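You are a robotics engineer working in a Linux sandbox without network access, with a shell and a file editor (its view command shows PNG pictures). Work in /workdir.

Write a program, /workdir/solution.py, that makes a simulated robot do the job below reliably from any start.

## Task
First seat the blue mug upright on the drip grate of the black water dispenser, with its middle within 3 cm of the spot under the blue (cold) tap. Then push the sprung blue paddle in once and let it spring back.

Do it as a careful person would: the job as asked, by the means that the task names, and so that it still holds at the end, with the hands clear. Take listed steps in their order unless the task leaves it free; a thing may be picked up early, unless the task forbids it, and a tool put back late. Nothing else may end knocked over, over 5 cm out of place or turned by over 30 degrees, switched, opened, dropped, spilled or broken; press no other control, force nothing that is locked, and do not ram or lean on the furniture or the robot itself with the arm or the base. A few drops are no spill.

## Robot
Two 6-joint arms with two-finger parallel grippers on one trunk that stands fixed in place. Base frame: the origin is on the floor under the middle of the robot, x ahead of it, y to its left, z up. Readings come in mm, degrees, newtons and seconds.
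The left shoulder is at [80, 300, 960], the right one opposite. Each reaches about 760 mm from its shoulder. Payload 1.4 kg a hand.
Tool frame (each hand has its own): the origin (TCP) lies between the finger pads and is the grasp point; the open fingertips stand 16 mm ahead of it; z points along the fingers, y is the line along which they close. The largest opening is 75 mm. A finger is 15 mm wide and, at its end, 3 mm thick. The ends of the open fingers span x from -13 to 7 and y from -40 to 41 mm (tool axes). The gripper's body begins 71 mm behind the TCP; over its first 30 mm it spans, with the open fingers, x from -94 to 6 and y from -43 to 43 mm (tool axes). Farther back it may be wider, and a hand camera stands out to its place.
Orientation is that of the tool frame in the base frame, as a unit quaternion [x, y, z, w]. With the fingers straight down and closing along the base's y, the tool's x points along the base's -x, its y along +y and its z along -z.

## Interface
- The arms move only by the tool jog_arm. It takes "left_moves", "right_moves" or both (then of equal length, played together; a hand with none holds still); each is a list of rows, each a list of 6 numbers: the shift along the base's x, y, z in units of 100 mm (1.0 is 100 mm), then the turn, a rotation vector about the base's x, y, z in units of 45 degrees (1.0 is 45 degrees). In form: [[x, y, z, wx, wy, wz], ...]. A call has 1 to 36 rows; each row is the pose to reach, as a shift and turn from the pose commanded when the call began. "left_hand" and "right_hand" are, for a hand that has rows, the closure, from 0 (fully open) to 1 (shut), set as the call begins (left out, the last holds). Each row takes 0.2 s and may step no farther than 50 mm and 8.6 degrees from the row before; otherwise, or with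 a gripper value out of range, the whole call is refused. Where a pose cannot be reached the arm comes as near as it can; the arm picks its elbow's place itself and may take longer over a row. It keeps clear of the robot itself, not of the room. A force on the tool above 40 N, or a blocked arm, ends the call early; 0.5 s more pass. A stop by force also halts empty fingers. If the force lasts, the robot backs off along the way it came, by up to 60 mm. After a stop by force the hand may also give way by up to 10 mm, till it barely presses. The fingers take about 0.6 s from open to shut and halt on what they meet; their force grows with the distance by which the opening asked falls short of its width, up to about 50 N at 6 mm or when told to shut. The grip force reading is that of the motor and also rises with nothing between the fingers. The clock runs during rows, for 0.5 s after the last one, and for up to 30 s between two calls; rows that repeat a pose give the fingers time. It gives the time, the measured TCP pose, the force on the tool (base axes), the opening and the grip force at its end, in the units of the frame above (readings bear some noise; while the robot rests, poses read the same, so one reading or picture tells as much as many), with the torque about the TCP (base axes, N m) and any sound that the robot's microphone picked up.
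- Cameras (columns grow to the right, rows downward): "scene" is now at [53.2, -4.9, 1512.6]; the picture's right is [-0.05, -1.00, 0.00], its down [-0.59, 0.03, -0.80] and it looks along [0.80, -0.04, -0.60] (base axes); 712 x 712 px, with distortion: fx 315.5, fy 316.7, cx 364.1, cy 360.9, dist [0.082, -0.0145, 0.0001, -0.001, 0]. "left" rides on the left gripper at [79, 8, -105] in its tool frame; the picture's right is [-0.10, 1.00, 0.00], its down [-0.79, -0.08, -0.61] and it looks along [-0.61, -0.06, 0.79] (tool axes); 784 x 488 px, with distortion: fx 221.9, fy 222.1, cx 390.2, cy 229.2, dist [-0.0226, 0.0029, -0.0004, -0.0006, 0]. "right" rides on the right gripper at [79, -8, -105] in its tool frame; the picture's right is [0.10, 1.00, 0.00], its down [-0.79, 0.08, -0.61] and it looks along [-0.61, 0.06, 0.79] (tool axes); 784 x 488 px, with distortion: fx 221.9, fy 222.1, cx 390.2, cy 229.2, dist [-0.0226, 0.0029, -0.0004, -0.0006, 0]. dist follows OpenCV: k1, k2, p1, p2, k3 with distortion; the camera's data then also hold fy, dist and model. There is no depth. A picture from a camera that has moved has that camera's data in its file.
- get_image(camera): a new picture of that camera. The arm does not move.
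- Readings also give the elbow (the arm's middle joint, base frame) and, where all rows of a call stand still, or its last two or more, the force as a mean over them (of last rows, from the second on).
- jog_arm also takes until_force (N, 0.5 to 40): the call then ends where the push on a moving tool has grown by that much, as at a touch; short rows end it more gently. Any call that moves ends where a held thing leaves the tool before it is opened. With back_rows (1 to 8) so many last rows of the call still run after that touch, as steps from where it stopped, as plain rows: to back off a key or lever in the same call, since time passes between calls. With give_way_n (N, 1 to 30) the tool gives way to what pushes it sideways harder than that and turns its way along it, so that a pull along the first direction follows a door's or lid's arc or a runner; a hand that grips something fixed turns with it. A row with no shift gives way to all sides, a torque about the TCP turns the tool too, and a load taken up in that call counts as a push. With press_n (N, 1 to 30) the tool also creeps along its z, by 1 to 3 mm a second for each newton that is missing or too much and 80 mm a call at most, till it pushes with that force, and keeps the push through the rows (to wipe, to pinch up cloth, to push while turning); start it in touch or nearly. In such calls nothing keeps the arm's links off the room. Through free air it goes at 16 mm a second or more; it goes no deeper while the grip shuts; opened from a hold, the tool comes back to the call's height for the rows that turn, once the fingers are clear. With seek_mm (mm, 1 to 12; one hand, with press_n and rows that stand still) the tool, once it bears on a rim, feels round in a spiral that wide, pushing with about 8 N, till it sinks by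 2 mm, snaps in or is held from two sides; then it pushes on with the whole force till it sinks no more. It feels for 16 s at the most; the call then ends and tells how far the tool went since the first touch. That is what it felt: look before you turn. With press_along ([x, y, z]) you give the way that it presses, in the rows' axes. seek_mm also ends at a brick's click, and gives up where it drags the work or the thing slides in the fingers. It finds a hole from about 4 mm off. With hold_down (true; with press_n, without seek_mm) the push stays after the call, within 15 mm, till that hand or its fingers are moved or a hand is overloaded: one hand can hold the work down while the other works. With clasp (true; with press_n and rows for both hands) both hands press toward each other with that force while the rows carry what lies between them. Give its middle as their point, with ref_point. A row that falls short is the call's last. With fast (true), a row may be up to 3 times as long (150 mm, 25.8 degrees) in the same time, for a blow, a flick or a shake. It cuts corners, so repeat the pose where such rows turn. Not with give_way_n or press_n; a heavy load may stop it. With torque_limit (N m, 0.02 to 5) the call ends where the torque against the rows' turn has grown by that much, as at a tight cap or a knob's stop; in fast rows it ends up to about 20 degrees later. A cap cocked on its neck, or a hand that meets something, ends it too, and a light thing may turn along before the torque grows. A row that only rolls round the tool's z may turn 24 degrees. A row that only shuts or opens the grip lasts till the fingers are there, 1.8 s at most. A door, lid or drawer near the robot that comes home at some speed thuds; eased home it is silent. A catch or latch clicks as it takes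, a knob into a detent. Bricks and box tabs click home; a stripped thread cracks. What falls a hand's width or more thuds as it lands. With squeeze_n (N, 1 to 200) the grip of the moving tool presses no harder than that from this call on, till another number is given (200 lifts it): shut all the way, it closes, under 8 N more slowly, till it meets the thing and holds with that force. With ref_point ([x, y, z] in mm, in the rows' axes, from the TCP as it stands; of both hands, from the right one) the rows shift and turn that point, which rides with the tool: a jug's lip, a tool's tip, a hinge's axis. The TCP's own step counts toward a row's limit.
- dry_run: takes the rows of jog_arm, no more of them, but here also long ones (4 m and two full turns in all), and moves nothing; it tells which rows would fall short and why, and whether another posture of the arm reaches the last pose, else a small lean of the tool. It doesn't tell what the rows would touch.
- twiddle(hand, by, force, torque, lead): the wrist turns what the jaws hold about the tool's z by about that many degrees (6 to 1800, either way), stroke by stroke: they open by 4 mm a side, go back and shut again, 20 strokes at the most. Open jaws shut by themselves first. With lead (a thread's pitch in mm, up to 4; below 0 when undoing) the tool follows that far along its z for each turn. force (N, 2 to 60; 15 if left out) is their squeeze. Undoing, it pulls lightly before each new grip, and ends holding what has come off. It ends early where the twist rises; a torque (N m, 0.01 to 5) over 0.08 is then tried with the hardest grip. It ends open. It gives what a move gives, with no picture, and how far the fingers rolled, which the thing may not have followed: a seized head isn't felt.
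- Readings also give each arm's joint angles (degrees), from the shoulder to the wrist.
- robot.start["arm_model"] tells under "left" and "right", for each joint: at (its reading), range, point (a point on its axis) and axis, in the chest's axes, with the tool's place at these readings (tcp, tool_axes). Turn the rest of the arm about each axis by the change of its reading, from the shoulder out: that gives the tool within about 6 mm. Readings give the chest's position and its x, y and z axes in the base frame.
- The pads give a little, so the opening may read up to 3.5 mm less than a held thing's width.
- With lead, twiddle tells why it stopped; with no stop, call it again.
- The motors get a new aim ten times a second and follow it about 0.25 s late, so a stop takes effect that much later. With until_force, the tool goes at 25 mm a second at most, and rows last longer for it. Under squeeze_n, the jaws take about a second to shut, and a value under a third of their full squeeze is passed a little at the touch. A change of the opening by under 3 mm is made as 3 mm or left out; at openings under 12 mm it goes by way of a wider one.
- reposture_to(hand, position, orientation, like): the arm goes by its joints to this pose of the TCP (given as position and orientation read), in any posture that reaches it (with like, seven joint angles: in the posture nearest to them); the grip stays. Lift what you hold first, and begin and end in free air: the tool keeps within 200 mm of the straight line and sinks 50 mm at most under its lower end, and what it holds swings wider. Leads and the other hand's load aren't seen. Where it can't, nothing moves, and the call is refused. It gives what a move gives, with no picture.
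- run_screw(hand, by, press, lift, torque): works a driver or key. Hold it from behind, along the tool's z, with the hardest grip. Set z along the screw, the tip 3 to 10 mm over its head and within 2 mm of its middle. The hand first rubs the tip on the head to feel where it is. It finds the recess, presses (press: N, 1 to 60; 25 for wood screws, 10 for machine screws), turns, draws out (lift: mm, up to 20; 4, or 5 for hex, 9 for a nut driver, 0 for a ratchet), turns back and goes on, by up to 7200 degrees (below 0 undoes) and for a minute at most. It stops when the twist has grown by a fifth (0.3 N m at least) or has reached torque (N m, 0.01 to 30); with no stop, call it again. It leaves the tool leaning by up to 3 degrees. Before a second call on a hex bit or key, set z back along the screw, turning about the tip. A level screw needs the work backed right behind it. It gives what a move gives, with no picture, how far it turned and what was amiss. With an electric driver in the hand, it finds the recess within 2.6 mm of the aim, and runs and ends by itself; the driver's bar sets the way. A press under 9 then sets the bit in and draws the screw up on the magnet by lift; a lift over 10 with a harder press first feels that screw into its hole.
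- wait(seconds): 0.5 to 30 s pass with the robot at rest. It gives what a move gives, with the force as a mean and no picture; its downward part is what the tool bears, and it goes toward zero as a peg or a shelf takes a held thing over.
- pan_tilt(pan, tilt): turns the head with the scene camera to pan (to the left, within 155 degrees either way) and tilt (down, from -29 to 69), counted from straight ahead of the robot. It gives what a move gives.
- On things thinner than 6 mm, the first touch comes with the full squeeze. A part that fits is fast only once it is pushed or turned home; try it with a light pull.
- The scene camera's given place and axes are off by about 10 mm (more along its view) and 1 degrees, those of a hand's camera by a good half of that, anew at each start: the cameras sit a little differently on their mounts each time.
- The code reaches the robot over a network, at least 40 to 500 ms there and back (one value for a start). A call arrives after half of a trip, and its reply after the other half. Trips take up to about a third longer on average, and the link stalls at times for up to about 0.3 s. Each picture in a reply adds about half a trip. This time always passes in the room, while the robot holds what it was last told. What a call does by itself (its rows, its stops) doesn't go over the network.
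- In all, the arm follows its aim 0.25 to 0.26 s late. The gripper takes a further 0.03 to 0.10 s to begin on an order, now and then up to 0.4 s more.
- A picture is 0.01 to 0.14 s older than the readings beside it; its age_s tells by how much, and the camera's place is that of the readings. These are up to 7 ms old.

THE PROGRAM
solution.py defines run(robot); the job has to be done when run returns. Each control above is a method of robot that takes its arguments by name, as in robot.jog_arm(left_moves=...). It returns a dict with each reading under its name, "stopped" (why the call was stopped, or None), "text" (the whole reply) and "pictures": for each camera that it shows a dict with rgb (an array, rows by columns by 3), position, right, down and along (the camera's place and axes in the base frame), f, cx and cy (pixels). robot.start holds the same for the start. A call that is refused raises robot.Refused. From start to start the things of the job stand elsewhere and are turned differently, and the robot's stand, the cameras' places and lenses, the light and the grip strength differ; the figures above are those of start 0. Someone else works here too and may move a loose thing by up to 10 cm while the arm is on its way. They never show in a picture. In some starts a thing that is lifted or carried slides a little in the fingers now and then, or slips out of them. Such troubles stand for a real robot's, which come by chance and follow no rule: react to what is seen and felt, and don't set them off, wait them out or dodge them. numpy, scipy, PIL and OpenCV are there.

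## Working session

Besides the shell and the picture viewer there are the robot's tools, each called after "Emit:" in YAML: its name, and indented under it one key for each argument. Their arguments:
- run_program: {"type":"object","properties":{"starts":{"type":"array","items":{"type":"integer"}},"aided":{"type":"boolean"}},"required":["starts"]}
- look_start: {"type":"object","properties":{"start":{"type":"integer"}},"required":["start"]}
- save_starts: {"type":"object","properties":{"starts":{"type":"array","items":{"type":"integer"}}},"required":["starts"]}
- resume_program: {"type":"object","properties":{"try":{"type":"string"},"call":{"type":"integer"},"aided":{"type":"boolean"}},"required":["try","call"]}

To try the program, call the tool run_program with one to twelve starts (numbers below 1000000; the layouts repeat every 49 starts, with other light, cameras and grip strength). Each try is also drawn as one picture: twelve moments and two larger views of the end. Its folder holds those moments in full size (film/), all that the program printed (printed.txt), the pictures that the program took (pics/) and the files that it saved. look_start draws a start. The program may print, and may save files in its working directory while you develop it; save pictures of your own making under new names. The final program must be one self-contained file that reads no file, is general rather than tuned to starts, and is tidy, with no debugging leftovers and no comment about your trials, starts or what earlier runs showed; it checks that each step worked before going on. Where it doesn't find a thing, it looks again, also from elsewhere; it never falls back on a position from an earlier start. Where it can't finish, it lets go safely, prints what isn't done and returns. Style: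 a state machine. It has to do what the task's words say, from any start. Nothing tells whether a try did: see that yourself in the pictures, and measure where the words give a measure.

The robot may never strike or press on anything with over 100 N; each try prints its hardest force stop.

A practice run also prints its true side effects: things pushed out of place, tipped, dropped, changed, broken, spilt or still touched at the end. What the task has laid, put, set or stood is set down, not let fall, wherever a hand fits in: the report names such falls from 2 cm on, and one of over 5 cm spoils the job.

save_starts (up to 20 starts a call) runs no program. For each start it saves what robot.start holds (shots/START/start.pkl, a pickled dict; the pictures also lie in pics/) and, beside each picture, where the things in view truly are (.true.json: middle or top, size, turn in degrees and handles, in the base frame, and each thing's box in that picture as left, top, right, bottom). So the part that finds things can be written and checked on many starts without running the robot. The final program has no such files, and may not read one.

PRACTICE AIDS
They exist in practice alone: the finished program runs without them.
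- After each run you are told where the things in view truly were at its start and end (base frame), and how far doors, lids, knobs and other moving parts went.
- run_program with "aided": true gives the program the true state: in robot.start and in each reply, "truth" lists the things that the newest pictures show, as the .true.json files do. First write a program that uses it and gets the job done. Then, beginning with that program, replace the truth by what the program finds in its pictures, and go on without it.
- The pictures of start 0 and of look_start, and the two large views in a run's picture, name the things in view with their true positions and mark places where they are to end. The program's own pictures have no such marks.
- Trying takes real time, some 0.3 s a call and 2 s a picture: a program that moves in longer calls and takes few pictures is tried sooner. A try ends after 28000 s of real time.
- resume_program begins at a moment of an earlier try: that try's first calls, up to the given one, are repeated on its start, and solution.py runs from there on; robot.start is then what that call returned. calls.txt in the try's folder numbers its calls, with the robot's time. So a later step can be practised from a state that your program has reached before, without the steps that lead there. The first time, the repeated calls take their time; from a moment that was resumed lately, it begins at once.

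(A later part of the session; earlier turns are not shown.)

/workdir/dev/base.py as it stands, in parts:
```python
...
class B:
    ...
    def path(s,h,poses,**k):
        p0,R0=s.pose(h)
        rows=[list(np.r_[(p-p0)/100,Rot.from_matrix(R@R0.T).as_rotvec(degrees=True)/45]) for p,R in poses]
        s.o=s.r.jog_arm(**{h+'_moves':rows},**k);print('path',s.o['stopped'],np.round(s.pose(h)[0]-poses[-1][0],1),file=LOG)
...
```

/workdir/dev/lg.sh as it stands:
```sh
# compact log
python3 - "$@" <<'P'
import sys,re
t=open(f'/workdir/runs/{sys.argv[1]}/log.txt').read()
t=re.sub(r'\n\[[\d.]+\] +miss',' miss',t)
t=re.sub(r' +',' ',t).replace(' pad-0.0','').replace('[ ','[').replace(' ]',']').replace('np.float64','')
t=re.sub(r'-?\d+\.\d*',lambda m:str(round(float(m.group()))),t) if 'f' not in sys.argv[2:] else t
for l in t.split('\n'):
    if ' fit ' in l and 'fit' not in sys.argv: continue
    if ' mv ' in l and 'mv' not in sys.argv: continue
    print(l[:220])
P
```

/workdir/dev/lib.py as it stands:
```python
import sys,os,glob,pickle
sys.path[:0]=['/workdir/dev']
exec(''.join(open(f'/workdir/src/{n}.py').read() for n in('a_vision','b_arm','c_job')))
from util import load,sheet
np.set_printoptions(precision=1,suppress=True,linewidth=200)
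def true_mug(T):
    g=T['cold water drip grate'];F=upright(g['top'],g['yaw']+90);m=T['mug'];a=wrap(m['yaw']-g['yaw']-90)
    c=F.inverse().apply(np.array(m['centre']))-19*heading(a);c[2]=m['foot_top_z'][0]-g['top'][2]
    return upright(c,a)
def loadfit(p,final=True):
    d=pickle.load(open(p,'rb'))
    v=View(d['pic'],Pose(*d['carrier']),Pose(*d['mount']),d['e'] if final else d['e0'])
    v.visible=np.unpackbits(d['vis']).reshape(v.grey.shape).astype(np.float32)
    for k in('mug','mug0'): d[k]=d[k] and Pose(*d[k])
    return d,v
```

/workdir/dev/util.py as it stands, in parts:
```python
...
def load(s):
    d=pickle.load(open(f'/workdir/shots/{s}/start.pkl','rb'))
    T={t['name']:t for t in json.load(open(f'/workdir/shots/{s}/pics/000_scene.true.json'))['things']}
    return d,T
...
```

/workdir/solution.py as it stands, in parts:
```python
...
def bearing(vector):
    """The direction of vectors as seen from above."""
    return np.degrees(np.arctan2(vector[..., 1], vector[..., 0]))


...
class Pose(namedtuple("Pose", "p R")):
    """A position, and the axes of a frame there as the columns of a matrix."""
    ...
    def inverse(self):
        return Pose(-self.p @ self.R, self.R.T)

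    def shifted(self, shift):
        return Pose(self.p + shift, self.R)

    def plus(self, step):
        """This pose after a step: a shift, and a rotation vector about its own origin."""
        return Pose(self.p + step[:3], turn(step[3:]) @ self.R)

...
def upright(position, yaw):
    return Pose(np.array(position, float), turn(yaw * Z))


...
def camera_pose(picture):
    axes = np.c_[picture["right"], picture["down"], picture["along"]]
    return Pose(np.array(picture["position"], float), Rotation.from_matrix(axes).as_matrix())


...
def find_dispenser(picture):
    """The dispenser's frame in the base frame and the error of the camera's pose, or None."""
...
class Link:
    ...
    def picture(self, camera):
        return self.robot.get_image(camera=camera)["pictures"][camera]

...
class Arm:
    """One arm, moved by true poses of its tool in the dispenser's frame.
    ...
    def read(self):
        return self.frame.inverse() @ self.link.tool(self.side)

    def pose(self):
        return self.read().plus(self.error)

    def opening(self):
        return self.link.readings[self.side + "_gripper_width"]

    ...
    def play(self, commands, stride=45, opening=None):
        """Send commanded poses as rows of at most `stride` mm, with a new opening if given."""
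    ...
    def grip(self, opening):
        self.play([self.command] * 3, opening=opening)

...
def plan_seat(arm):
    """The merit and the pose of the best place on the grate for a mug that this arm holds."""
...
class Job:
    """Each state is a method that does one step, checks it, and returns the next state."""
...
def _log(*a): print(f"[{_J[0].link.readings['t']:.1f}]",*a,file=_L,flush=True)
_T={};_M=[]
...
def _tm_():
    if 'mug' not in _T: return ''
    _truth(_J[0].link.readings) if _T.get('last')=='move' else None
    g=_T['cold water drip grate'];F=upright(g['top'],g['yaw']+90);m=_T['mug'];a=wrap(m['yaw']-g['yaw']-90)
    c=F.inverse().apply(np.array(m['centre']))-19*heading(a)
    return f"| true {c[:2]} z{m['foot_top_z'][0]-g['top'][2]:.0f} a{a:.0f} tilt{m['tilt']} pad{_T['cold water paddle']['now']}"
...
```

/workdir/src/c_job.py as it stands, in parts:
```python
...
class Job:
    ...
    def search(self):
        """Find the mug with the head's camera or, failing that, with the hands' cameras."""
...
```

Emit:
run_program:
  starts: [24,19,25,7]
  aided: true

```text
start 24: the program ran to its end; ended at 150 s after 114 calls; force stops 0; side effects: none; picture: runs/017_start24/film.png
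truly, at the start (base frame, mm): mug middle [577.0, -238.0, 980.0], turned -89.0 degrees; cold water drip grate top [674.0, -152.0, 973.0], turned -89.0 degrees; cold water paddle middle [620.0, -153.0, 1196.0], turned to -0.0 degrees (shut 0.0, open 9.0); cup lid middle [650.0, 182.0, 944.0], turned 99.0 degrees; cup lid middle [650.0, 182.0, 953.0], turned 23.0 degrees; cup lid middle [650.0, 182.0, 962.0], turned 135.0 degrees; cup lid middle [650.0, 182.0, 970.0], turned 82.0 degrees; cup lid middle [650.0, 182.0, 979.0], turned 168.0 degrees; cup lid middle [650.0, 182.0, 988.0], turned -159.0 degrees; cup lid middle [650.0, 182.0, 997.0], turned -58.0 degrees; cup lid middle [650.0, 182.0, 1006.0], turned -158.0 degrees; cup lid middle [650.0, 182.0, 1015.0], turned -132.0 degrees; cup lid middle [650.0, 182.0, 1024.0], turned 129.0 degrees; cup lid middle [650.0, 182.0, 1033.0], turned -129.0 degrees; cup lid middle [650.0, 182.0, 1042.0], turned 100.0 degrees; cup lid middle [650.0, 182.0, 1051.0], turned 172.0 degrees
truly, at the end (base frame, mm): mug middle [663.0, -145.0, 1020.0], turned -168.0 degrees; cold water drip grate top [674.0, -152.0, 973.0], turned -89.0 degrees; cold water paddle middle [620.0, -153.0, 1196.0], turned to -0.0 degrees (shut 0.0, open 9.0); tea sachet middle [603.0, 671.0, 974.0], turned -89.0 degrees; tea sachet middle [608.0, 672.0, 974.0], turned -89.0 degrees; tea sachet middle [612.0, 671.0, 974.0], turned -89.0 degrees; creamer cup middle [695.0, 449.0, 1004.0], turned 1.0 degrees; creamer cup middle [695.0, 412.0, 1008.0], turned 119.0 degrees; tea sachet middle [617.0, 672.0, 974.0], turned -89.0 degrees; creamer cup middle [700.0, 492.0, 1008.0], turned -20.0 degrees; creamer cup middle [709.0, 471.0, 1027.0], turned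 -68.0 degrees; carafe regular key middle [622.0, -381.0, 1365.0], slid to -0.0 (shut 0.0, open 3.0); coffee stop key middle [625.0, -491.0, 1373.0], slid to -0.0 (shut 0.0, open 3.0); creamer cup middle [725.0, 388.0, 1004.0], turned -13.0 degrees; cinnamon packet middle [729.0, 423.0, 1174.0], turned -8.0 degrees; creamer cup middle [727.0, 428.0, 994.0], turned -95.0 degrees
truly, parts that move: cold water paddle turns from 0 (shut) to 9 (open) degrees: -0 at the start, -0 to 8.5 on the way, -0 at the end; coffee drawer slides from 0 (shut) to 360 (open) mm: 0 at the start, 0 to 0 on the way, 0 at the end; carafe regular key slides from 0 (shut) to 3 (open) mm: -0 at the start, -0 to -0 on the way, -0 at the end; coffee stop key slides from 0 (shut) to 3 (open) mm: -0 at the start, -0 to -0 on the way, -0 at the end; hot water paddle turns from 0 (shut) to 9 (open) degrees: -0 at the start, -0 to -0 on the way, -0 at the end; hot water safety key slides from 0 (shut) to 3 (open) mm: -0 at the start, -0 to -0 on the way, -0 at the end; large regular key slides from 0 (shut) to 3 (open) mm: -0 at the start, -0 to -0 on the way, -0 at the end; cup drawer slides from 0 (shut) to 360 (open) mm: 0 at the start, 0 to 0 on the way, 0 at the end
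Done: the mug stands under the cold tap, and the paddle was pushed once.

start 19: the program ran to its end; ended at 123 s after 70 calls; force stops 0; side effects: none; picture: runs/017_start19/film.png
truly, at the start (base frame, mm): mug middle [664.0, -13.0, 981.0], turned -48.0 degrees; cold water drip grate top [661.0, 260.0, 974.0], turned -48.0 degrees; cold water paddle middle [621.0, 224.0, 1197.0], turned to -0.0 degrees (shut 0.0, open 9.0); cup lid middle [425.0, 497.0, 1034.0], turned -88.0 degrees; cup lid middle [425.0, 497.0, 1025.0], turned 169.0 degrees; cup lid middle [425.0, 497.0, 1042.0], turned 141.0 degrees; cup lid middle [425.0, 497.0, 1016.0], turned -92.0 degrees; cup lid middle [425.0, 497.0, 1051.0], turned -148.0 degrees; cup lid middle [425.0, 497.0, 1007.0], turned -117.0 degrees; cup lid middle [425.0, 497.0, 1060.0], turned 99.0 degrees; cup lid middle [425.0, 497.0, 998.0], turned -17.0 degrees; cup lid middle [425.0, 497.0, 1069.0], turned -127.0 degrees; cup lid middle [425.0, 497.0, 989.0], turned -118.0 degrees; cup lid middle [425.0, 497.0, 1078.0], turned -131.0 degrees; cup lid middle [425.0, 497.0, 980.0], turned -151.0 degrees; cup lid middle [425.0, 497.0, 1087.0], turned 16.0 degrees
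truly, at the end (base frame, mm): mug middle [652.0, 252.0, 1021.0], turned -128.0 degrees; cold water drip grate top [661.0, 260.0, 974.0], turned -48.0 degrees; cold water paddle middle [621.0, 224.0, 1197.0], turned to -0.0 degrees (shut 0.0, open 9.0); hot water paddle middle [551.0, 301.0, 1197.0], turned to -0.0 degrees (shut 0.0, open 9.0); cup lid middle [425.0, 497.0, 1087.0], turned 16.0 degrees; cup lid middle [425.0, 497.0, 1078.0], turned -131.0 degrees; cup lid middle [425.0, 497.0, 1069.0], turned -127.0 degrees; hot water safety key middle [548.0, 299.0, 1296.0], slid to -0.0 (shut 0.0, open 3.0); cup caddy middle [482.0, 541.0, 1040.0], turned -48.0 degrees; paper cup middle [572.0, 550.0, 1095.0], turned -84.0 degrees; paper cup middle [572.0, 550.0, 1111.0], turned -120.0 degrees; paper cup middle [572.0, 550.0, 1126.0], turned -84.0 degrees; paper cup middle [572.0, 550.0, 1142.0], turned -12.0 degrees; paper cup middle [572.0, 550.0, 1157.0], turned -48.0 degrees; paper cup middle [572.0, 550.0, 1172.0], turned -12.0 degrees; paper cup middle [485.0, 617.0, 1076.0], turned -48.0 degrees
truly, parts that move: cold water paddle turns from 0 (shut) to 9 (open) degrees: -0 at the start, -0 to 6.6 on the way, -0 at the end; hot water paddle turns from 0 (shut) to 9 (open) degrees: -0 at the start, -0 to -0 on the way, -0 at the end; hot water safety key slides from 0 (shut) to 3 (open) mm: -0 at the start, -0 to -0 on the way, -0 at the end; coffee drawer slides from 0 (shut) to 360 (open) mm: 0 at the start, 0 to 0 on the way, 0 at the end; carafe regular key slides from 0 (shut) to 3 (open) mm: -0 at the start, -0 to -0 on the way, -0 at the end; cup drawer slides from 0 (shut) to 360 (open) mm: 0 at the start, 0 to 0 on the way, 0 at the end; large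 regular key slides from 0 (shut) to 3 (open) mm: -0 at the start, -0 to -0 on the way, -0 at the end; small regular key slides from 0 (shut) to 3 (open) mm: -0 at the start, -0 to -0 on the way, -0 at the end
Done: the mug stands under the cold tap, and the paddle was pushed once.

start 25: the program ran to its end; ended at 103 s after 69 calls; force stops 0; side effects: none; picture: runs/017_start25/film.png
truly, at the start (base frame, mm): mug middle [687.0, -97.0, 977.0], turned -85.0 degrees; cold water drip grate top [818.0, 231.0, 969.0], turned -85.0 degrees; cold water paddle middle [764.0, 227.0, 1193.0], turned to -0.0 degrees (shut 0.0, open 9.0); cup drawer middle [805.0, 403.0, 764.0], slid to 0.0 (shut 0.0, open 360.0)
truly, at the end (base frame, mm): mug middle [797.0, 227.0, 1017.0], turned 175.0 degrees; cold water paddle middle [764.0, 227.0, 1193.0], turned to -0.0 degrees (shut 0.0, open 9.0)
truly, parts that move: cold water paddle turns from 0 (shut) to 9 (open) degrees: -0 at the start, -0 to 8.9 on the way, -0 at the end; cup drawer slides from 0 (shut) to 360 (open) mm: 0 at the start, 0 to 0 on the way, 0 at the end; hot water paddle turns from 0 (shut) to 9 (open) degrees: -0 at the start, -0 to -0 on the way, -0 at the end; hot water safety key slides from 0 (shut) to 3 (open) mm: -0 at the start, -0 to -0 on the way, -0 at the end; carafe regular key slides from 0 (shut) to 3 (open) mm: -0 at the start, -0 to -0 on the way, -0 at the end; large regular key slides from 0 (shut) to 3 (open) mm: -0 at the start, -0 to -0 on the way, -0 at the end; small regular key slides from 0 (shut) to 3 (open) mm: -0 at the start, -0 to -0 on the way, -0 at the end; coffee drawer slides from 0 (shut) to 360 (open) mm: 0 at the start, 0 to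 0 on the way, 0 at the end
Done: the mug stands under the cold tap, and the paddle was pushed once.

start 7: the program ran to its end; ended at 123 s after 84 calls; force stops 0; side effects: none; picture: runs/017_start7/film.png
truly, at the start (base frame, mm): mug middle [613.0, -510.0, 977.0], turned -84.0 degrees; cold water drip grate top [722.0, -89.0, 970.0], turned -84.0 degrees; cold water paddle middle [668.0, -95.0, 1193.0], turned to -0.0 degrees (shut 0.0, open 9.0); cup lid middle [668.0, 241.0, 941.0], turned 104.0 degrees; cup lid middle [668.0, 241.0, 949.0], turned 28.0 degrees; cup lid middle [668.0, 241.0, 958.0], turned 140.0 degrees; cup lid middle [668.0, 241.0, 967.0], turned 87.0 degrees; cup lid middle [668.0, 241.0, 976.0], turned 173.0 degrees; cup lid middle [668.0, 241.0, 985.0], turned -154.0 degrees; cup lid middle [668.0, 241.0, 994.0], turned -53.0 degrees; cup lid middle [668.0, 241.0, 1003.0], turned -153.0 degrees; cup lid middle [668.0, 241.0, 1012.0], turned -127.0 degrees; cup lid middle [668.0, 241.0, 1021.0], turned 134.0 degrees; cup lid middle [668.0, 241.0, 1030.0], turned -124.0 degrees; cup lid middle [668.0, 241.0, 1038.0], turned 105.0 degrees; cup lid middle [668.0, 241.0, 1047.0], turned 177.0 degrees
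truly, at the end (base frame, mm): mug middle [713.0, -83.0, 1017.0], turned -164.0 degrees; cold water drip grate top [722.0, -89.0, 970.0], turned -84.0 degrees; cold water paddle middle [668.0, -95.0, 1193.0], turned to -0.0 degrees (shut 0.0, open 9.0); tea sachet middle [583.0, 725.0, 971.0], turned -84.0 degrees; tea sachet middle [587.0, 725.0, 971.0], turned -84.0 degrees; tea sachet middle [592.0, 726.0, 971.0], turned -84.0 degrees; cup lid middle [668.0, 241.0, 1083.0], turned -19.0 degrees; cup lid middle [668.0, 241.0, 1074.0], turned -166.0 degrees; cup lid middle [668.0, 241.0, 1065.0], turned -163.0 degrees; cup lid middle [668.0, 241.0, 1056.0], turned 64.0 degrees; cup lid middle [668.0, 241.0, 1047.0], turned 177.0 degrees; cup lid middle [668.0, 241.0, 1038.0], turned 105.0 degrees; cup lid middle [668.0, 241.0, 1030.0], turned -124.0 degrees; cup lid middle [668.0, 241.0, 1021.0], turned 134.0 degrees; cup lid middle [668.0, 241.0, 1012.0], turned -127.0 degrees; cup lid middle [668.0, 241.0, 1003.0], turned -153.0 degrees
truly, parts that move: cold water paddle turns from 0 (shut) to 9 (open) degrees: -0 at the start, -0 to 9 on the way, -0 at the end; hot water paddle turns from 0 (shut) to 9 (open) degrees: -0 at the start, -0 to -0 on the way, -0 at the end; hot water safety key slides from 0 (shut) to 3 (open) mm: -0 at the start, -0 to -0 on the way, -0 at the end; carafe regular key slides from 0 (shut) to 3 (open) mm: -0 at the start, -0 to -0 on the way, -0 at the end; large regular key slides from 0 (shut) to 3 (open) mm: -0 at the start, -0 to -0 on the way, -0 at the end; juice drawer slides from 0 (shut) to 360 (open) mm: 0 at the start, 0 to 0 on the way, 0 at the end; coffee drawer slides from 0 (shut) to 360 (open) mm: 0 at the start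, 0 to 0 on the way, 0 at the end; carafe decaf key slides from 0 (shut) to 3 (open) mm: -0 at the start, -0 to -0 on the way, -0 at the end
Done: the mug stands under the cold tap, and the paddle was pushed once.
```

```bash
cd /workdir && sh dev/lg.sh 017_start19 mv f | sed -n '/STATE aim/,$p' | cut -c1-200; echo; sh dev/lg.sh 017_start24 | cut -c1-170
```

```text
[96.4] STATE aim left | true [6.7 3.4] z0 a-170 tilt0
[99.8] mv l 9 [-148.7 0.4 181.5] y-4 p-8 reach14 clr69 cmd [1.3 -3.7 -0.8] F [-2. 5. -1.5] w 75.1 miss [-1.6 -0.4 3.2 -0.3 0. 0.]
[99.8] paddle 0.0 tip [-76.6 -5. -2.3] F [-2. 5. -1.5] e [-4.8 -16.9 2.1 1.7 -0.1 0.3]
[102.6] mv l 6 [-85.4 0.7 185.] y-0 p-8 reach21 clr8 cmd [2.3 -3.6 -2.3] F [-2. 5.8 -2.3] w 0.0 miss [0.1 -0.7 -0.2 -0. 0.1 0.1]
[102.6] paddle None tip [-10.1 0.7 0.3] F [-2. 5.8 -2.3] e [-4.8 -16.9 2.1 1.7 -0.1 0.3]
[102.6] STATE push left | true [6.7 3.4] z0 a-170 tilt0
[102.6] paddle None tip [-10.1 0.7 0.3] F [-2. 5.8 -2.3] e [-4.8 -16.9 2.1 1.7 -0.1 0.3]
[106.2] mv l 1 [-72.3 -1.1 186.5] y0 p-8 reach23 clr-5 cmd [11.7 -1.7 -3.8] F [-8.7 10.2 -2.7] w 0.0 
[106.2] paddle None tip [3. -1. 1.6] F [-8.7 10.2 -2.7] e [-4.8 -16.9 2.1 1.7 -0.1 0.3] 0 pad0.8
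[108.7] mv l 1 [-66.1 -1. 186.4] y1 p-7 reach23 clr-11 cmd [17.9 -1.8 -3.7] F [-11.2 8.5 -2.6] w 0.0 
[108.7] paddle None tip [9.2 -0.8 1.5] F [-11.2 8.5 -2.6] e [-4.8 -16.9 2.1 1.7 -0.1 0.3] 0 pad3.8
[110.7] mv l 1 [-61.8 -0.8 186.5] y1 p-7 reach23 clr-15 cmd [21.1 -2. -3.8] F [-15.7 12.2 -3.6] w 0.0 
[110.7] paddle None tip [13.5 -0.5 1.5] F [-15.7 12.2 -3.6] e [-4.8 -16.9 2.1 1.7 -0.1 0.3] 0 pad6.0
[112.6] mv l 1 [-60.6 -0.8 186.6] y1 p-7 reach23 clr-16 cmd [23.9 -2. -3.9] F [-15.5 10.1 -2.] w 0.0 
[112.6] paddle None tip [14.7 -0.4 1.6] F [-15.5 10.1 -2.] e [-4.8 -16.9 2.1 1.7 -0.1 0.3] 0 pad6.6
[112.6] STATE release left | true [6.7 3.4] z0 a-170 tilt0 pad6.6
[115.0] mv l 1 [-70.7 -1.3 187.6] y2 p-7 reach19 clr-6 cmd [10.2 0.5 -1.] F [-5. -2. -1.5] w 0.0 
[116.4] mv l 3 [-84.2 -1.1 182.3] y0 p-8 reach21 clr7 cmd [-3.3 1.2 6.5] F [4. -8.5 1.2] w 0.0 miss [-1.1 1.1 2.5 -0.3 -0.1 -0.3]
[118.3] mv l 5 [-150.6 -0.2 184.2] y-0 p-8 reach7 clr74 cmd [-2.3 3.2 5.5] F [1.4 -6.4 1.4] w 75.1 miss [0.4 0.2 0.6 -0.2 0.2 0.2]
[118.3] paddle -4.1 tip [-73.9 1.6 -1.9] F [1.4 -6.4 1.4] e [-3.3 -15.1 0.6 2. -0.4 0.1]
[118.3] STATE search left | true [6.7 3.4] z0 a-170 tilt0
[122.5] mv l 13 [-258.7 200.5 118.9] y-57 p39 reach69 clr134 cmd [-0.3 2.3 2.7] F [0.5 -2.4 1.6] w 75.1 miss [1.2 0.7 -3.9 0.9 0.6 0.2]
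[122.5] STATE decide left | true [6.7 3.4] z0 a-170 tilt0
[122.5] STATE finish left | true [6.7 3.4] z0 a-170 tilt0
[122.5] END [7.8 3.2 0.] a-168 lean0.0 | true [6.7 3.4] z0 a-170 tilt0 cpu 8


[0] STATE survey None | true [-98 -65] z-40 a-90 tilt0
[8] STATE search right | true [-98 -65] z-40 a-90 tilt0
[8] STATE decide right | true [-98 -65] z-40 a-90 tilt0
[12] locate right [-1 7 -15 2 5 -1] True
[12] STATE turn_mug right ((-89), 0, 68, (50, 20), 22) | true [-98 -65] z-40 a-90 tilt0
[16] see True [-99 -67 -40] a-91 lean0 e [-4 8 -10 5 6 -1] | true [-98 -65] z-40 a-90 tilt0
[19] see True [-95 -67 -40] a-90 lean0 e [-1 6 -8 3 6 -1] | true [-98 -65] z-40 a-90 tilt0
[29] see True [-99 -24 -40] a-169 lean0 e [4 8 -15 2 2 -1] | true [-97 -26] z-40 a-168 tilt0
[29] STATE decide right | true [-97 -26] z-40 a-168 tilt0
[29] STATE grasp right | true [-97 -26] z-40 a-168 tilt0
[32] see True [-96 -25 -40] a-168 lean0 e [0 9 -16 3 5 -1] | true [-97 -26] z-40 a-168 tilt0
[34] see True [-93 -24 -40] a-167 lean0 e [6 7 -16 3 5 0] | true [-97 -26] z-40 a-168 tilt0
[37] see True [-96 -27 -40] a-165 lean0 e [5 2 -15 2 6 2] | true [-97 -26] z-40 a-168 tilt0
[40] STATE lift right | true [-97 -25] z-40 a-167 tilt0
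[42] hold True [-98 -28 -30] a-165 lean1 inhand [-3 -1 5 -1 2 0] e [3 2 -17 3 6 2] | true [-97 -25] z-34 a-167 tilt1
[42] STATE carry right [6 9 0] a-170 lean0 | true [-97 -25] z-34 a-167 tilt1
[46] hold True [-124 9 -20] a-170 lean2 inhand [-2 -1 5 -1 1 2] e [1 3 -18 2 5 0] | true [-122 14] z-24 a-172 tilt1
[48] hold True [-115 10 7] a-170 lean1 inhand [-2 -1 4 -1 1 2] e [1 3 -18 2 5 0] | true [-111 15] z4 a-172 tilt1
[53] STATE recover right | true [-89 14] z-43 a-171 tilt44
[65] STATE look_again right | true [-125 11] z-50 a-165 tilt54
[68] see True [-181 1 -40] a-153 lean0 e [4 5 -18 2 3 0] | true [-181 2] z-40 a-152 tilt0
[68] STATE decide right | true [-181 2] z-40 a-152 tilt0
[68] STATE grasp right | true [-181 2] z-40 a-152 tilt0
[70] see True [-183 2 -40] a-152 lean0 e [-3 9 -16 3 6 -1] | true [-181 2] z-40 a-152 tilt0
[73] see True [-190 1 -40] a-152 lean0 e [-8 6 -15 3 6 -1] | true [-181 2] z-40 a-152 tilt0
[74] see True [-188 1 -40] a-153 lean0 e [-6 6 -15 2 6 -1] | true [-181 2] z-40 a-152 tilt0
[77] STATE lift right | true [-178 3] z-40 a-152 tilt0
[79] hold True [-189 2 -28] a-153 lean1 inhand [-2 0 5 0 2 -1] e [-7 6 -16 3 7 -1] | true [-180 3] z-33 a-152 tilt1
[79] STATE carry right [6 9 0] a-170 lean0 | true [-180 3] z-33 a-152 tilt1
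[83] hold True [-124 9 -28] a-170 lean2 inhand [-2 0 4 0 1 -1] e [-4 6 -14 2 7 0] | true [-114 11] z-34 a-169 tilt2
[84] hold True [-116 10 15] a-170 lean1 inhand [-1 0 4 -1 0 -1] e [-4 6 -14 2 7 0] | true [-107 13] z8 a-169 tilt1
[90] hold True [5 10 14] a-170 lean2 inhand [1 0 6 -1 -2 -1] e [-4 6 -15 3 7 0] | true [15 13] z5 a-169 tilt2
[92] STATE set_down right | true [14 13] z-2 a-169 tilt3
[97] STATE look_again right | true [23 14] z0 a-169 tilt0
[100] see True [20 12 0] a-169 lean0 e [0 5 -17 2 5 -1] | true [23 14] z0 a-169 tilt0
[100] STATE decide right | true [23 14] z0 a-169 tilt0
[100] STATE aim right | true [23 14] z0 a-169 tilt0
[103] paddle 0 tip [-68 7 0] F [-6 -2 -2] e [9 11 -17 2 4 2]
[105] paddle 0 tip [-9 -2 -1] F [-5 -2 -2] e [10 11 -16 2 4 2]
[105] STATE push right | true [23 14] z0 a-169 tilt0
[105] paddle 0 tip [-9 -2 -1] F [-5 -2 -2] e [10 11 -16 2 4 2]
[108] paddle 4 tip [8 -2 -2] F [-17 -4 -3] e [9 11 -16 2 4 2] 0 pad4
[110] paddle 7 tip [14 -2 -1] F [-17 -4 -3] e [9 10 -16 2 4 2] 0 pad7
[111] paddle 9 tip [16 -2 -1] F [-21 -4 -4] e [8 11 -15 2 4 2] 0 pad8
[111] STATE release right | true [23 14] z0 a-169 tilt0 pad8
[116] paddle -3 tip [-74 -2 -3] F [4 1 2] e [10 9 -18 2 3 1]
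[116] STATE search right | true [23 14] z0 a-169 tilt0
[120] STATE decide right | true [23 14] z0 a-169 tilt0
[120] STATE grasp right | true [23 14] z0 a-169 tilt0
[124] see True [28 18 0] a-167 lean0 e [7 9 -20 4 4 1] | true [23 14] z0 a-169 tilt0
[126] see True [27 16 0] a-170 lean0 e [8 9 -20 3 4 -1] | true [23 14] z0 a-169 tilt0
[128] see True [27 17 0] a-170 lean0 e [9 9 -18 3 5 -1] | true [23 14] z0 a-169 tilt0
[131] STATE lift right | true [24 14] z0 a-169 tilt0
[135] hold True [27 17 10] a-170 lean1 inhand [-1 -1 4 -1 0 0] e [8 9 -18 3 5 -1] | true [23 15] z2 a-169 tilt2
[135] STATE carry right [6 9 0] a-170 lean0 | true [23 15] z2 a-169 tilt2
[137] hold True [2 10 9] a-170 lean3 inhand [0 -1 6 -1 -2 0] e [7 9 -23 3 6 -1] | true [2 9] z6 a-169 tilt1
[137] STATE set_down right | true [2 9] z6 a-169 tilt1
[143] STATE look_again right | true [8 11] z0 a-169 tilt0
[146] see True [6 10 0] a-169 lean0 e [0 6 -18 2 5 -1] | true [8 11] z0 a-169 tilt0
[146] STATE decide right | true [8 11] z0 a-169 tilt0
[146] STATE finish right | true [8 11] z0 a-169 tilt0
[150] END [6 10 0] a-169 lean0 | true [8 11] z0 a-169 tilt0 cpu 9
```

```bash
cd /workdir && sh dev/lg.sh 017_start19 fit f | sed -n '/STATE aim/,$p' | grep fit; sh dev/lg.sh 017_start24 fit mv f | sed -n '/^\[4[6-9]/,/STATE look_again/p' | cut -c1-220; cat dev/sh.py; cat > dev/t10.py <<'E'
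import re,glob,sys,numpy as np
np.set_printoptions(precision=0,suppress=True,linewidth=200)
for r in sorted(glob.glob('/workdir/runs/*/log.txt')):
    if r.split('/')[3]<sys.argv[1]: continue
    o=[]
    for l in open(r):
        m=re.search(r'hold True \[(.*?)\].*inhand \[(.*?)\].*true \[(.*?)\] z(\S+)',l)
        if m:
            f=lambda s:np.array(s.split(),float)
            o.append(str((f(m[1])-np.r_[f(m[3]),float(m[4])]).round().astype(int)))
    print(r.split('/')[3],*o)
E
python3 dev/t10.py 013
```

```text
[99.8] fit 20 cold0.82/1.00 hot0.82/0.82 tray0.00/0.00 nose0.00/0.00
[102.6] fit 21 cold0.22/0.44 hot1.00/1.00 tray0.00/0.00 nose0.00/0.00
[102.6] fit 22 cold0.22/0.44 hot1.00/1.00 tray0.00/0.00 nose0.00/0.00
[106.2] fit 23 cold0.18/0.42 hot1.00/1.00 tray0.00/0.00 nose0.00/0.00
[108.7] fit 24 cold0.18/0.40 hot1.00/1.00 tray0.00/0.00 nose0.00/0.00
[110.7] fit 25 cold0.20/0.40 hot1.00/1.00 tray0.00/0.00 nose0.00/0.00
[112.6] fit 26 cold0.18/0.40 hot1.00/1.00 tray0.00/0.00 nose0.00/0.00
[118.3] fit 27 cold0.94/1.00 hot0.78/0.78 tray0.00/0.00 nose0.00/0.00
[122.5] fit 28 cold1.00/1.00 hot1.00/1.00 tray0.77/1.00 nose0.78/0.83
[122.5] fit 29 cold0.98/0.98 hot1.00/1.00 tray0.77/1.00 mug0.85/1.00 nose0.78/0.83
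[46.0] mv r 1 [-176.1 1.2 28.4] y10 p18 reach132 clr58 cmd [10.5 2.7 39.5] F [1.1 1. -4.8] w 12.1 | true [-122. 14.1] z-24 a-172 tilt1 miss [-1.2 -2. -3.7 -0.3 0.7 -0.1]
[46.0] fit 11 cold0.00/0.00 hot0.00/0.00 tray1.00/1.00 mug0.64/0.66 nose0.10/0.10
[46.0] hold True [-124.4 9.3 -19.5] a-170 lean1.7 inhand [-2.4 -0.8 4.9 -0.6 1.4 1.7] e [0.6 2.8 -18.2 2.2 5.3 0.1] | true [-122. 14.1] z-24 a-172 tilt1
[47.6] mv r 2 [-166.6 1.8 56.6] y8 p19 reach128 clr78 cmd [7.6 1.4 42.5] F [-2.6 0.2 -7.8] w 12.1 | true [-111. 14.9] z4 a-172 tilt1 miss [-1. -0.7 3.8 0. -0.2 0.1]
[47.6] fit 12 cold0.00/0.00 hot0.00/0.00 tray0.87/1.00 mug0.64/0.67 nose0.00/0.00
[47.6] hold True [-114.9 9.5 7.] a-170 lean1.1 inhand [-1.7 -0.8 4.2 -0.7 0.7 1.7] e [0.6 2.8 -18.4 2.2 5.4 0.1] | true [-111. 14.9] z4 a-172 tilt1
[48.9] mv r 1 [-168.2 1.7 63.] y8 p17 reach127 clr81 cmd [6.1 -0.5 32.2] F [3.8 0.5 -4.4] w 14.0 | true [-123. 12.1] z-42 a-172 tilt33 miss [0.7 -0.5 -2.6 -0.1 0.3 0.3]
[50.6] mv r 5 [-125.8 2.7 75.4] y8 p15 reach132 clr57 cmd [8.4 0.2 21.5] F [-7.2 -1.5 -1.8] w 14.3 | true [-88.1 13.8] z-42 a-171 tilt44 miss [-1.9 -1.2 -13.3 -0.8 1.9 -0.]
[51.7] mv r 2 [-125.8 3.3 75.7] y8 p15 reach132 clr57 cmd [4.7 -2.3 0.1] F [-4. 0.1 0.4] w 13.9 | true [-89.1 13.9] z-43 a-171 tilt44 miss [-1.9 -1.8 -13.6 -0.9 2. 0.]
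[52.8] mv r 2 [-125.7 3.1 74.9] y8 p15 reach132 clr56 cmd [2.6 -3.6 -12.1] F [-5.5 -0.1 3.9] w 13.9 | true [-89.1 13.9] z-43 a-171 tilt44 miss [-2. -1.6 -12.8 -0.9 2.2 0.]
[52.8] STATE recover right | true [-89.1 13.9] z-43 a-171 tilt44
[54.0] mv r 3 [-184. -0. 74.2] y7 p18 reach125 clr102 cmd [-0.4 0.7 14.2] F [4.5 0.8 -0.9] w 13.9 | true [-148.1 7.2] z-46 a-173 tilt46 miss [1.4 4. 3.1 0.2 -0.4 0.3]
[54.9] mv r 1 [-179.5 3.4 73.6] y7 p18 reach124 clr97 cmd [6. 5. 16.1] F [-5.2 -3.4 -2.1] w 13.9 | true [-144. 10.2] z-47 a-173 tilt46 miss [-3.1 0.6 3.7 0.1 0.1 0.4]
[55.8] mv r 1 [-182.9 3.5 75.1] y8 p18 reach124 clr102 cmd [2.1 3.9 30.9] F [0.3 -0.2 -5.4] w 13.9 | true [-148. 10.2] z-47 a-173 tilt47 miss [0.3 0.5 2.2 0.2 -0.6 0.2]
[60.2] mv r 18 [-171.5 7.9 67.] y7 p6 reach108 clr65 cmd [-8.7 -1.6 -59.6] F [-3.6 -1.9 9.8] w 14.0 | true [-134.1 14.6] z-46 a-171 tilt47 miss [-11.1 -3.9 -61.6 -4.1 11.1 1.5]
[62.5] mv r 1 [-170.9 6.4 70.2] y7 p6 reach108 clr64 cmd [-0.6 1.5 -3.2] F [-1.4 -0.9 -0.4] w 14.0 | true [-133.1 14.6] z-46 a-171 tilt47
[63.4] mv r 1 [-170.7 5. 70.2] y6 p6 reach108 clr64 cmd [-0.3 1.4 0.] F [-1.4 -0.9 1.1] w 14.0 | true [-133.1 14.6] z-46 a-171 tilt47
[64.9] mv r 3 [-170.9 5.4 70.3] y6 p6 reach108 clr64 cmd [-0.1 1. -0.1] F [-1.5 0. -1.2] w 36.0 
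[64.9] STATE look_again right | true [-124.6 11.4] z-50 a-165 tilt54
import sys; sys.path[:0]=['/workdir/dev']
from util import *
d=sys.argv[1]
sheet([np.array(Image.open(f'/workdir/runs/{d}/dbg{int(n):03d}.jpg')) for n in sys.argv[2:]],2,'/workdir/dev/o.png')
013_start0 [ 2 -3  9] [-3  2 11] [-1 -1  3] [-1 -4  2] [-2 -5  2] [-4 -5  2]
013_start12 [ 0 -1  1] [ 3 -2 -2] [ 0  0 -2] [-2  1  0]
014_start47
015_start13
015_start16
015_start40
015_start47
016_start17
016_start24
016_start5
017_start19 [-3  0  2] [ 0 -1  2] [1 2 1] [0 4 3]
017_start24 [ 0 -3  4] [-2 -5  4] [-4 -5  3] [-8 -2  5] [-10  -2   6] [-9 -3  7] [-10  -3   9] [4 2 8] [0 1 3]
017_start25 [-3 -1  2] [-4 -2  2] [-4  1  1] [1 2 4]
017_start7 [-5  1  4] [-5  1  4] [-5 -1  9] [-4 -1  3] [-3 -2 12]
```

```bash
cd /workdir && sh dev/lg.sh 017_start7 mv f | sed -n '/STATE lift/,/STATE aim/p' | sed 's/reach[0-9-]* clr[0-9-]* //' | cut -c1-200; python3 dev/sh.py 017_start19 21 26
```

```text
[41.3] STATE lift right | true [-129.4 -305.1] z-40 a-161 tilt0
[43.3] mv r 6 [-187.4 -323.6 26.3] y18 p18 cmd [6.2 -1. 37.] F [2.1 -1.4 -3.7] w 12.2 | true [-127.5 -306.3] z-31 a-161 tilt1 miss [-1.5 1. 0.8 -0.2 -0.5 0.4]
[43.3] hold True [-132.2 -305.4 -27.] a-162 lean0.5 inhand [-2.9 -0.3 2.8 0.3 0.6 0.3] e [5.9 -2.3 -1.5 0.8 1.3 -2.1] | true [-127.5 -306.3] z-31 a-161 tilt1
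[43.3] STATE carry right [6. 9. 0.] a-170 lean0.0 | true [-127.5 -306.3] z-31 a-161 tilt1
[44.9] mv r 1 [-186.1 -322.7 26.] y19 p18 cmd [1.8 -0.7 29.1] F [6.3 -3.1 -3.9] w 12.2 | true [-129.4 -303.8] z-27 a-160 tilt1 miss [-0.4 -1.1 -0.2 -0.2 -0.1 -0.1]
[46.7] mv r 5 [-179.7 -219.6 42.6] y15 p15 cmd [2. 3.8 16.1] F [5.4 -4.2 0.1] w 13.9 | true [-127.1 -218.] z-47 a-171 tilt18 miss [-3.9 4.2 -16.7 1.4 2.8 0.3]
[48.1] mv r 3 [-179.9 -219.2 41.2] y15 p15 cmd [-1.4 8.8 -4.] F [1. -3. 1.] w 13.9 | true [-127.1 -218.] z-47 a-171 tilt18 miss [-3.7 3.8 -15.3 1.4 2.8 0.3]
[49.4] mv r 3 [-180.2 -218.8 40.6] y15 p15 cmd [-3.4 11.2 -17.3] F [-1.6 -1.3 2.8] w 13.9 | true [-127.1 -218.] z-47 a-171 tilt17 miss [-3.3 3.5 -14.7 1.4 3. 0.1]
[49.4] STATE recover right | true [-127.1 -218.] z-47 a-171 tilt17
[50.6] mv r 1 [-181.4 -219.3 45.6] y16 p17 cmd [2.4 2.4 21.6] F [0.6 0.9 -5.7] w 13.9 | true [-129. -215.5] z-47 a-170 tilt19 miss [-1. -0.6 -2.6 -0. 0.2 -0.1]
[53.4] mv r 10 [-178.6 -223.4 36.1] y16 p13 cmd [-4.4 5.1 -37.] F [-7.5 -0.2 6.] w 13.5 | true [-126.3 -215.8] z-46 a-167 tilt14 miss [-3.7 3.5 -29.3 1.4 5.3 -1.]
[55.1] mv r 1 [-179.1 -223.4 37.9] y16 p12 cmd [0.5 -0.1 -1.8] F [-2.5 -0.6 -1.1] w 13.5 | true [-126.5 -216.5] z-46 a-166 tilt14
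[56.1] mv r 1 [-179.3 -223.8 38.] y16 p12 cmd [0.1 0.4 -0.1] F [-0.2 -0.1 0.3] w 13.5 | true [-126.5 -216.5] z-46 a-166 tilt14
[57.7] mv r 3 [-179.8 -225. 37.2] y16 p13 cmd [0.7 1.6 0.7] F [-0.1 -0.9 -0.4] w 36.5 
[57.7] STATE look_again right | true [-126.8 -221.6] z-44 a-160 tilt11
[59.5] mv r 5 [-241.9 -237.7 28.6] y17 p14 cmd [-2.7 1.4 0.1] F [5. -1.7 -0.5] w 36.5 miss [4.4 -3.8 8.6 -1.2 -1.4 -0.5]
[60.7] mv r 2 [-270.2 -246.6 66.1] y17 p24 cmd [-0.1 -2.4 6.1] F [0.9 2. -3.4] w 75.0 miss [-0.3 0. -2.5 0.4 0.7 -0.]
[60.7] see True [-136.8 -223.1 -40.] a-169 lean0.0 e [8.7 -2.2 0.1 0.7 1.1 -1.2] | true [-137. -224.4] z-40 a-169 tilt0
[60.7] STATE decide right | true [-137. -224.4] z-40 a-169 tilt0
[60.7] STATE grasp right | true [-137. -224.4] z-40 a-169 tilt0
[62.5] mv r 2 [-246.6 -242.1 30.5] y12 p24 cmd [0.8 0.2 -4.7] F [1.9 -3. 1.7] w 75.0 miss [-0. -2.9 11.5 -0.8 -1.1 -0.4]
[62.5] see True [-136.5 -224.6 -40.] a-169 lean0.0 e [6.6 -5.2 -0.2 0.4 0.8 -1.4] | true [-137. -224.4] z-40 a-169 tilt0
[65.0] mv r 6 [-195. -235.7 11.5] y12 p17 cmd [2.4 -0.1 -2.2] F [-5.2 0.8 1.] w 75.0 miss [-0.3 -0.7 0.5 0.1 0.1 -0.1]
[65.0] see True [-144.1 -225.5 -40.] a-170 lean0.0 e [1.4 -4.1 1.3 0.3 0.5 -2.4] | true [-137. -224.4] z-40 a-169 tilt0
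[66.6] mv r 1 [-196.2 -234.1 9.] y10 p17 cmd [3. -0.5 -0.3] F [-4.6 0.5 0.4] w 75.0 miss [0.9 -0.9 3. -0.1 -0.5 0.1]
[67.5] mv r 1 [-194.9 -235.9 14.] y11 p17 cmd [2.4 -1.5 5.6] F [-2.4 1.6 -2.1] w 75.0 miss [-0.4 1. -2. 0. 0.3 -0.3]
[67.5] see True [-145.4 -226. -40.] a-170 lean0.0 e [1.2 -2.4 1.6 0.4 0.8 -2.2] | true [-137. -224.4] z-40 a-169 tilt0
[69.1] mv r 1 [-196.2 -237.4 12.1] y10 p17 cmd [-1.2 -0.8 2.4] F [2.2 -0.7 -3.1] w 75.0 miss [-0.4 2.1 -0.1 0.1 0.1 0.3]
[70.9] mv r 3 [-196.8 -236.5 11.6] y10 p17 cmd [-0.6 -1.7 2.9] F [2.9 -0.8 0.2] w 12.2 
[70.9] STATE lift right | true [-135.1 -225.6] z-40 a-169 tilt0
[72.9] mv r 6 [-199.1 -235.4 15.3] y10 p19 cmd [7.6 -3.4 33.4] F [0.9 0.1 -2.7] w 12.2 | true [-138.1 -225.2] z-41 a-169 tilt2 miss [2.3 -1.2 10.3 -0.9 -1.9 0.1]
[73.9] mv r 1 [-199. -236.7 19.6] y10 p18 cmd [10.3 -3.6 40.6] F [4.2 -0.3 -5.5] w 12.2 | true [-137.2 -226.3] z-37 a-169 tilt2 miss [2.2 0.2 6. -0.2 -1.3 -0.]
[74.9] mv r 1 [-197.8 -235.1 21.8] y10 p18 cmd [9.1 -1.4 39.8] F [3. -2. -3.7] w 12.2 | true [-136.2 -226.4] z-34 a-169 tilt1 miss [1.1 -1.4 3.8 -0.3 -0.8 -0.1]
[74.9] hold True [-141.2 -225.5 -29.9] a-170 lean0.7 inhand [-2.6 -0.1 3.9 0.2 1. 0.2] e [4.8 -3.1 -1.2 0.5 1. -2.1] | true [-136.2 -226.4] z-34 a-169 tilt1
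[74.9] STATE carry right [6. 9. 0.] a-170 lean0.0 | true [-136.2 -226.4] z-34 a-169 tilt1
[76.5] mv r 1 [-188.5 -235.3 25.4] y10 p18 cmd [11.5 -1.9 26.] F [-6. 1.7 -3.5] w 12.2 | true [-131.3 -227.] z-27 a-169 tilt1 miss [0.6 -0.3 -0.3 -0.1 -0.3 -0.1]
[78.1] mv r 4 [-186.2 -155.8 25.3] y10 p18 cmd [8.2 -0.3 36.2] F [4.7 -1.2 -4.4] w 12.2 | true [-128.9 -146.8] z-28 a-169 tilt1 miss [1.3 -1.2 -0. 0. -0.2 -0.2]
[79.7] mv r 4 [-182.4 -78.3 23.] y10 p18 cmd [14.9 1.4 35.1] F [-5.9 -1. -4.5] w 12.2 | true [-126.7 -68.6] z-29 a-169 tilt2 miss [0.9 -0.3 2.2 0.1 -0.3 -0.2]
[81.2] mv r 4 [-177.7 0. 25.4] y10 p18 cmd [12.2 3.1 32.7] F [-6. -2.3 -3.7] w 12.0 | true [-123.5 9.5] z-35 a-169 tilt6 miss [-0.3 -0.3 -0.3 0. -0.1 -0.2]
[81.2] hold True [-128.3 8.4 -26.4] a-170 lean4.0 inhand [2. -0.3 0.4 -0.2 -3.3 -0.4] e [5.6 -3.3 -0.8 -0.5 0.4 -1.5] | true [-123.5 9.5] z-35 a-169 tilt6
[82.9] mv r 2 [-167.1 0.5 62.7] y11 p14 cmd [8.6 0.2 48.] F [4. 2. -5.2] w 12.0 | true [-113.1 12.5] z6 a-169 tilt2 miss [0.1 -1.1 -2. -0.2 0. -0.3]
[82.9] hold True [-117. 10.5 9.6] a-170 lean2.0 inhand [3. -0.3 -3.1 -0.2 -4.5 -0.5] e [5.3 -3.4 -1. -0.4 1.2 -1.3] | true [-113.3 11.5] z7 a-169 tilt2
[85.2] mv r 5 [-126.6 -0.7 62.] y11 p14 cmd [9.9 0.6 36.6] F [-6.9 -1.5 -4.3] w 12.2 | true [-73.1 11.3] z1 a-169 tilt5 miss [-0.4 0.7 0.7 0.2 -0.1 0.1]
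[87.0] mv r 5 [-86.1 -1.7 62.3] y10 p13 cmd [9.1 1.3 39.2] F [-8.2 -1.8 -4.7] w 12.2 | true [-31.9 9.6] z2 a-170 tilt4 miss [-0.5 1.3 0.6 -0.1 0.1 0.4]
[88.7] mv r 5 [-46.4 -1.5 66.7] y10 p12 cmd [8.5 1.3 37.6] F [-0.3 -0.3 -1.4] w 12.2 | true [8.4 11.7] z7 a-169 tilt3 miss [0.1 0.7 -3.5 -0.1 0.1 0.]
[88.7] hold True [5.3 10.1 18.5] a-170 lean0.4 inhand [5.1 -0.2 -1. -0.1 -6.6 0.4] e [5.3 -0.5 -1.5 -0.1 -0.4 -2.2] | true [8.4 11.7] z7 a-169 tilt3
[90.2] mv r 1 [-46.7 0.6 58.8] y10 p11 cmd [7.6 0.2 31.5] F [-0.6 0.7 -0.4] w 12.2 | true [7.3 10.8] z0 a-169 tilt3 miss [0.8 -0.5 0.5 0.1 -0.2 0.]
[90.2] STATE set_down right | true [7.3 10.8] z0 a-169 tilt3
[91.9] mv r 4 [-44.2 0.6 54.7] y10 p9 cmd [5.9 0.3 21.2] F [-0.4 1.2 -0.6] w 12.2 | true [10.3 10.5] z-1 a-169 tilt2 miss [-1.7 -0.5 -10.4 -0.2 1.6 0.1]
[93.3] mv r 1 [-44.6 1. 53.5] y10 p9 cmd [0.4 -0.4 1.2] F [-3.7 -0.8 -0.8] w 12.2 | true [10.3 10.5] z-1 a-169 tilt1
[94.2] mv r 1 [-44.7 1.2 53.7] y10 p9 cmd [0.1 -0.2 -0.2] F [2.9 0.5 0.8] w 12.2 | true [10.3 10.5] z-1 a-169 tilt1
[96.6] mv r 3 [-44.7 1.6 53.2] y9 p9 cmd [0.1 -0.6 0.3] F [0.5 -1. 0.2] w 36.1 
[96.6] STATE look_again right | true [10.4 10.2] z0 a-170 tilt0
[98.4] mv r 5 [-103.2 -9.5 55.] y9 p8 cmd [-2. 1.8 8.2] F [5.3 1.3 0.1] w 36.1 miss [-0.7 1.3 -1.8 -0.2 0.3 0.3]
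[99.8] mv r 3 [-133.2 -14.1 92.6] y10 p24 cmd [-0.4 3.6 11.7] F [-5.3 -1.1 -3.4] w 75.0 miss [0.4 -0.3 -2.6 -0.3 0.5 -0.2]
[99.8] see True [8.7 10.5 0.] a-170 lean0.0 e [6.4 -2.5 2. -0.9 1. -1.7] | true [10.4 10.2] z0 a-170 tilt0
[99.8] STATE decide right | true [10.4 10.2] z0 a-170 tilt0
[99.8] STATE aim right | true [10.4 10.2] z0 a-170 tilt0
```

View /workdir/dev/o.png

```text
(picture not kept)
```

```bash
cd /workdir && grep -n "" runs/017_start24/calls.txt | sed -n '30,44p' | cut -c1-140; grep -c "" runs/017_start7/calls.txt; sed -n '26,36p' runs/017_start7/calls.txt | cut -c1-100; cat src/e_exp.py | head -5
```

```text
30:30 46.2 s get_image
31:31 47.6 s jog_arm
32:32 47.8 s get_image
33:33 48.9 s jog_arm
34:34 50.6 s jog_arm
35:35 51.7 s jog_arm
36:36 52.8 s jog_arm
37:37 54.0 s jog_arm
38:38 54.9 s jog_arm
39:39 55.8 s jog_arm
40:40 60.2 s jog_arm
41:41 62.5 s jog_arm
42:42 63.4 s jog_arm
43:43 64.9 s jog_arm
44:44 66.5 s jog_arm
84
26 48.1 s jog_arm
27 49.4 s jog_arm
28 50.6 s jog_arm
29 53.4 s jog_arm
30 55.1 s jog_arm
31 56.1 s jog_arm
32 57.7 s jog_arm
33 59.5 s jog_arm
34 60.7 s jog_arm
35 60.9 s get_image
36 62.5 s jog_arm

match_scene=_ms
def run(robot):
    global PINCH
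    j=Job(robot);_J.append(j);_truth(robot.start)
```

```bash
cd /workdir && cat > dev/mkres.py <<'E'
# python3 dev/mkres.py RUN START FITN SIDE expfile : builds solution.py that resumes with a rebuilt Job
import sys,base64; sys.path[:0]=['/workdir/dev']
from lib import *
run_,s,n,side,exp=sys.argv[1:6]
st,tr=load(int(s)); f,e=find_dispenser(st['pictures']['scene'])
d,v=loadfit(f'/workdir/runs/{run_}/fit{int(n):03d}.pkl')
# frame of that run: from the first move's reading
M=pickle.load(open(f'/workdir/runs/{run_}/moves.pkl','rb'))[1]
tool=camera_pose(d['pic'])@(Pose(np.array(st[side+'_position']),Rotation.from_quat(st[side+'_orientation']).as_matrix()).inverse()@camera_pose(st['pictures'][side])).inverse()
f=tool@Pose(*d['carrier']).inverse(); f=upright(f.p,bearing(f.R[:,0]))
for p in st['pictures'].values(): p['rgb']=None
held=Pose(*d['carrier']).plus(d['e']).inverse()@d['mug']
blob=base64.b64encode(pickle.dumps((st,tuple(f),e,d['mount'],d['e'],tuple(held),side))).decode()
src=''.join(open(f'/workdir/src/{n}.py').read() for n in('a_vision','b_arm','c_job','d_debug'))
src+=f'''
def run(robot):
    import base64
    st,f,e,mount,err,held,side=_pk.loads(base64.b64decode("{blob}"))
    now=dict(robot.start); robot.start.update(st)
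    j=Job(robot);_J.append(j);j.frame,j.head_error=Pose(*f),e
    c=Arm.calibrate;Arm.calibrate=lambda s,p:0
    j.arms=[Arm(j.link,x,j.frame) for x in("left","right")];Arm.calibrate=c
    j.link.readings.update(now);j.link.readings.update(robot.wait(seconds=.5))
    for a in j.arms: a.command=a.read();a.parked=True
    j.seats={{a:plan_seat(a) for a in j.arms}}
    a=j.arm=j.arms[side=="right"];a.mount,a.error,a.calibrated,a.located,a.parked=Pose(*mount),err,True,True,False
    j.held=Pose(*held);j.mug=a.pose()@j.held;j.width=12.1;j.target=j.seats[a][1]
    experiment(j,a,robot)
'''+open(exp).read()
open('/workdir/solution.py','w').write(src)
E
cat > src/e_slip.py <<'E'
def experiment(j,a,robot):
    def snap(n):
        r=j.link.readings
        for c in (a.side,'scene'):
            p=j.link.picture(c); _pk.dump((p,tuple(a.read()),tuple(a.mount),a.error,tuple(j.held),a.opening(),{n:_T.get(n) for n in('mug','cold water drip grate')}),open(f'slip{n}_{c}.pkl','wb'))
        _log('snap',n,r[a.side+'_finger_force'],a.opening(),a.pose().p,_tm_())
    snap(0)
    a.grip(0); snap(1)
    a.play([a.command.shifted(30*X)],8); snap(2)
    a.play([a.command.shifted(-25*X-15*Z)],8); snap(3)
    a.play([a.command.shifted(-20*X-20*Z)],8); snap(4)
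    a.play([a.command.shifted(-10*X-20*Z)],8); snap(5)
    a.grip(0); snap(6)
    a.play([a.command.shifted(25*Z)],8); snap(7)
E
python3 dev/mkres.py 017_start24 24 12 right src/e_slip.py
```

```text
(no output)
```

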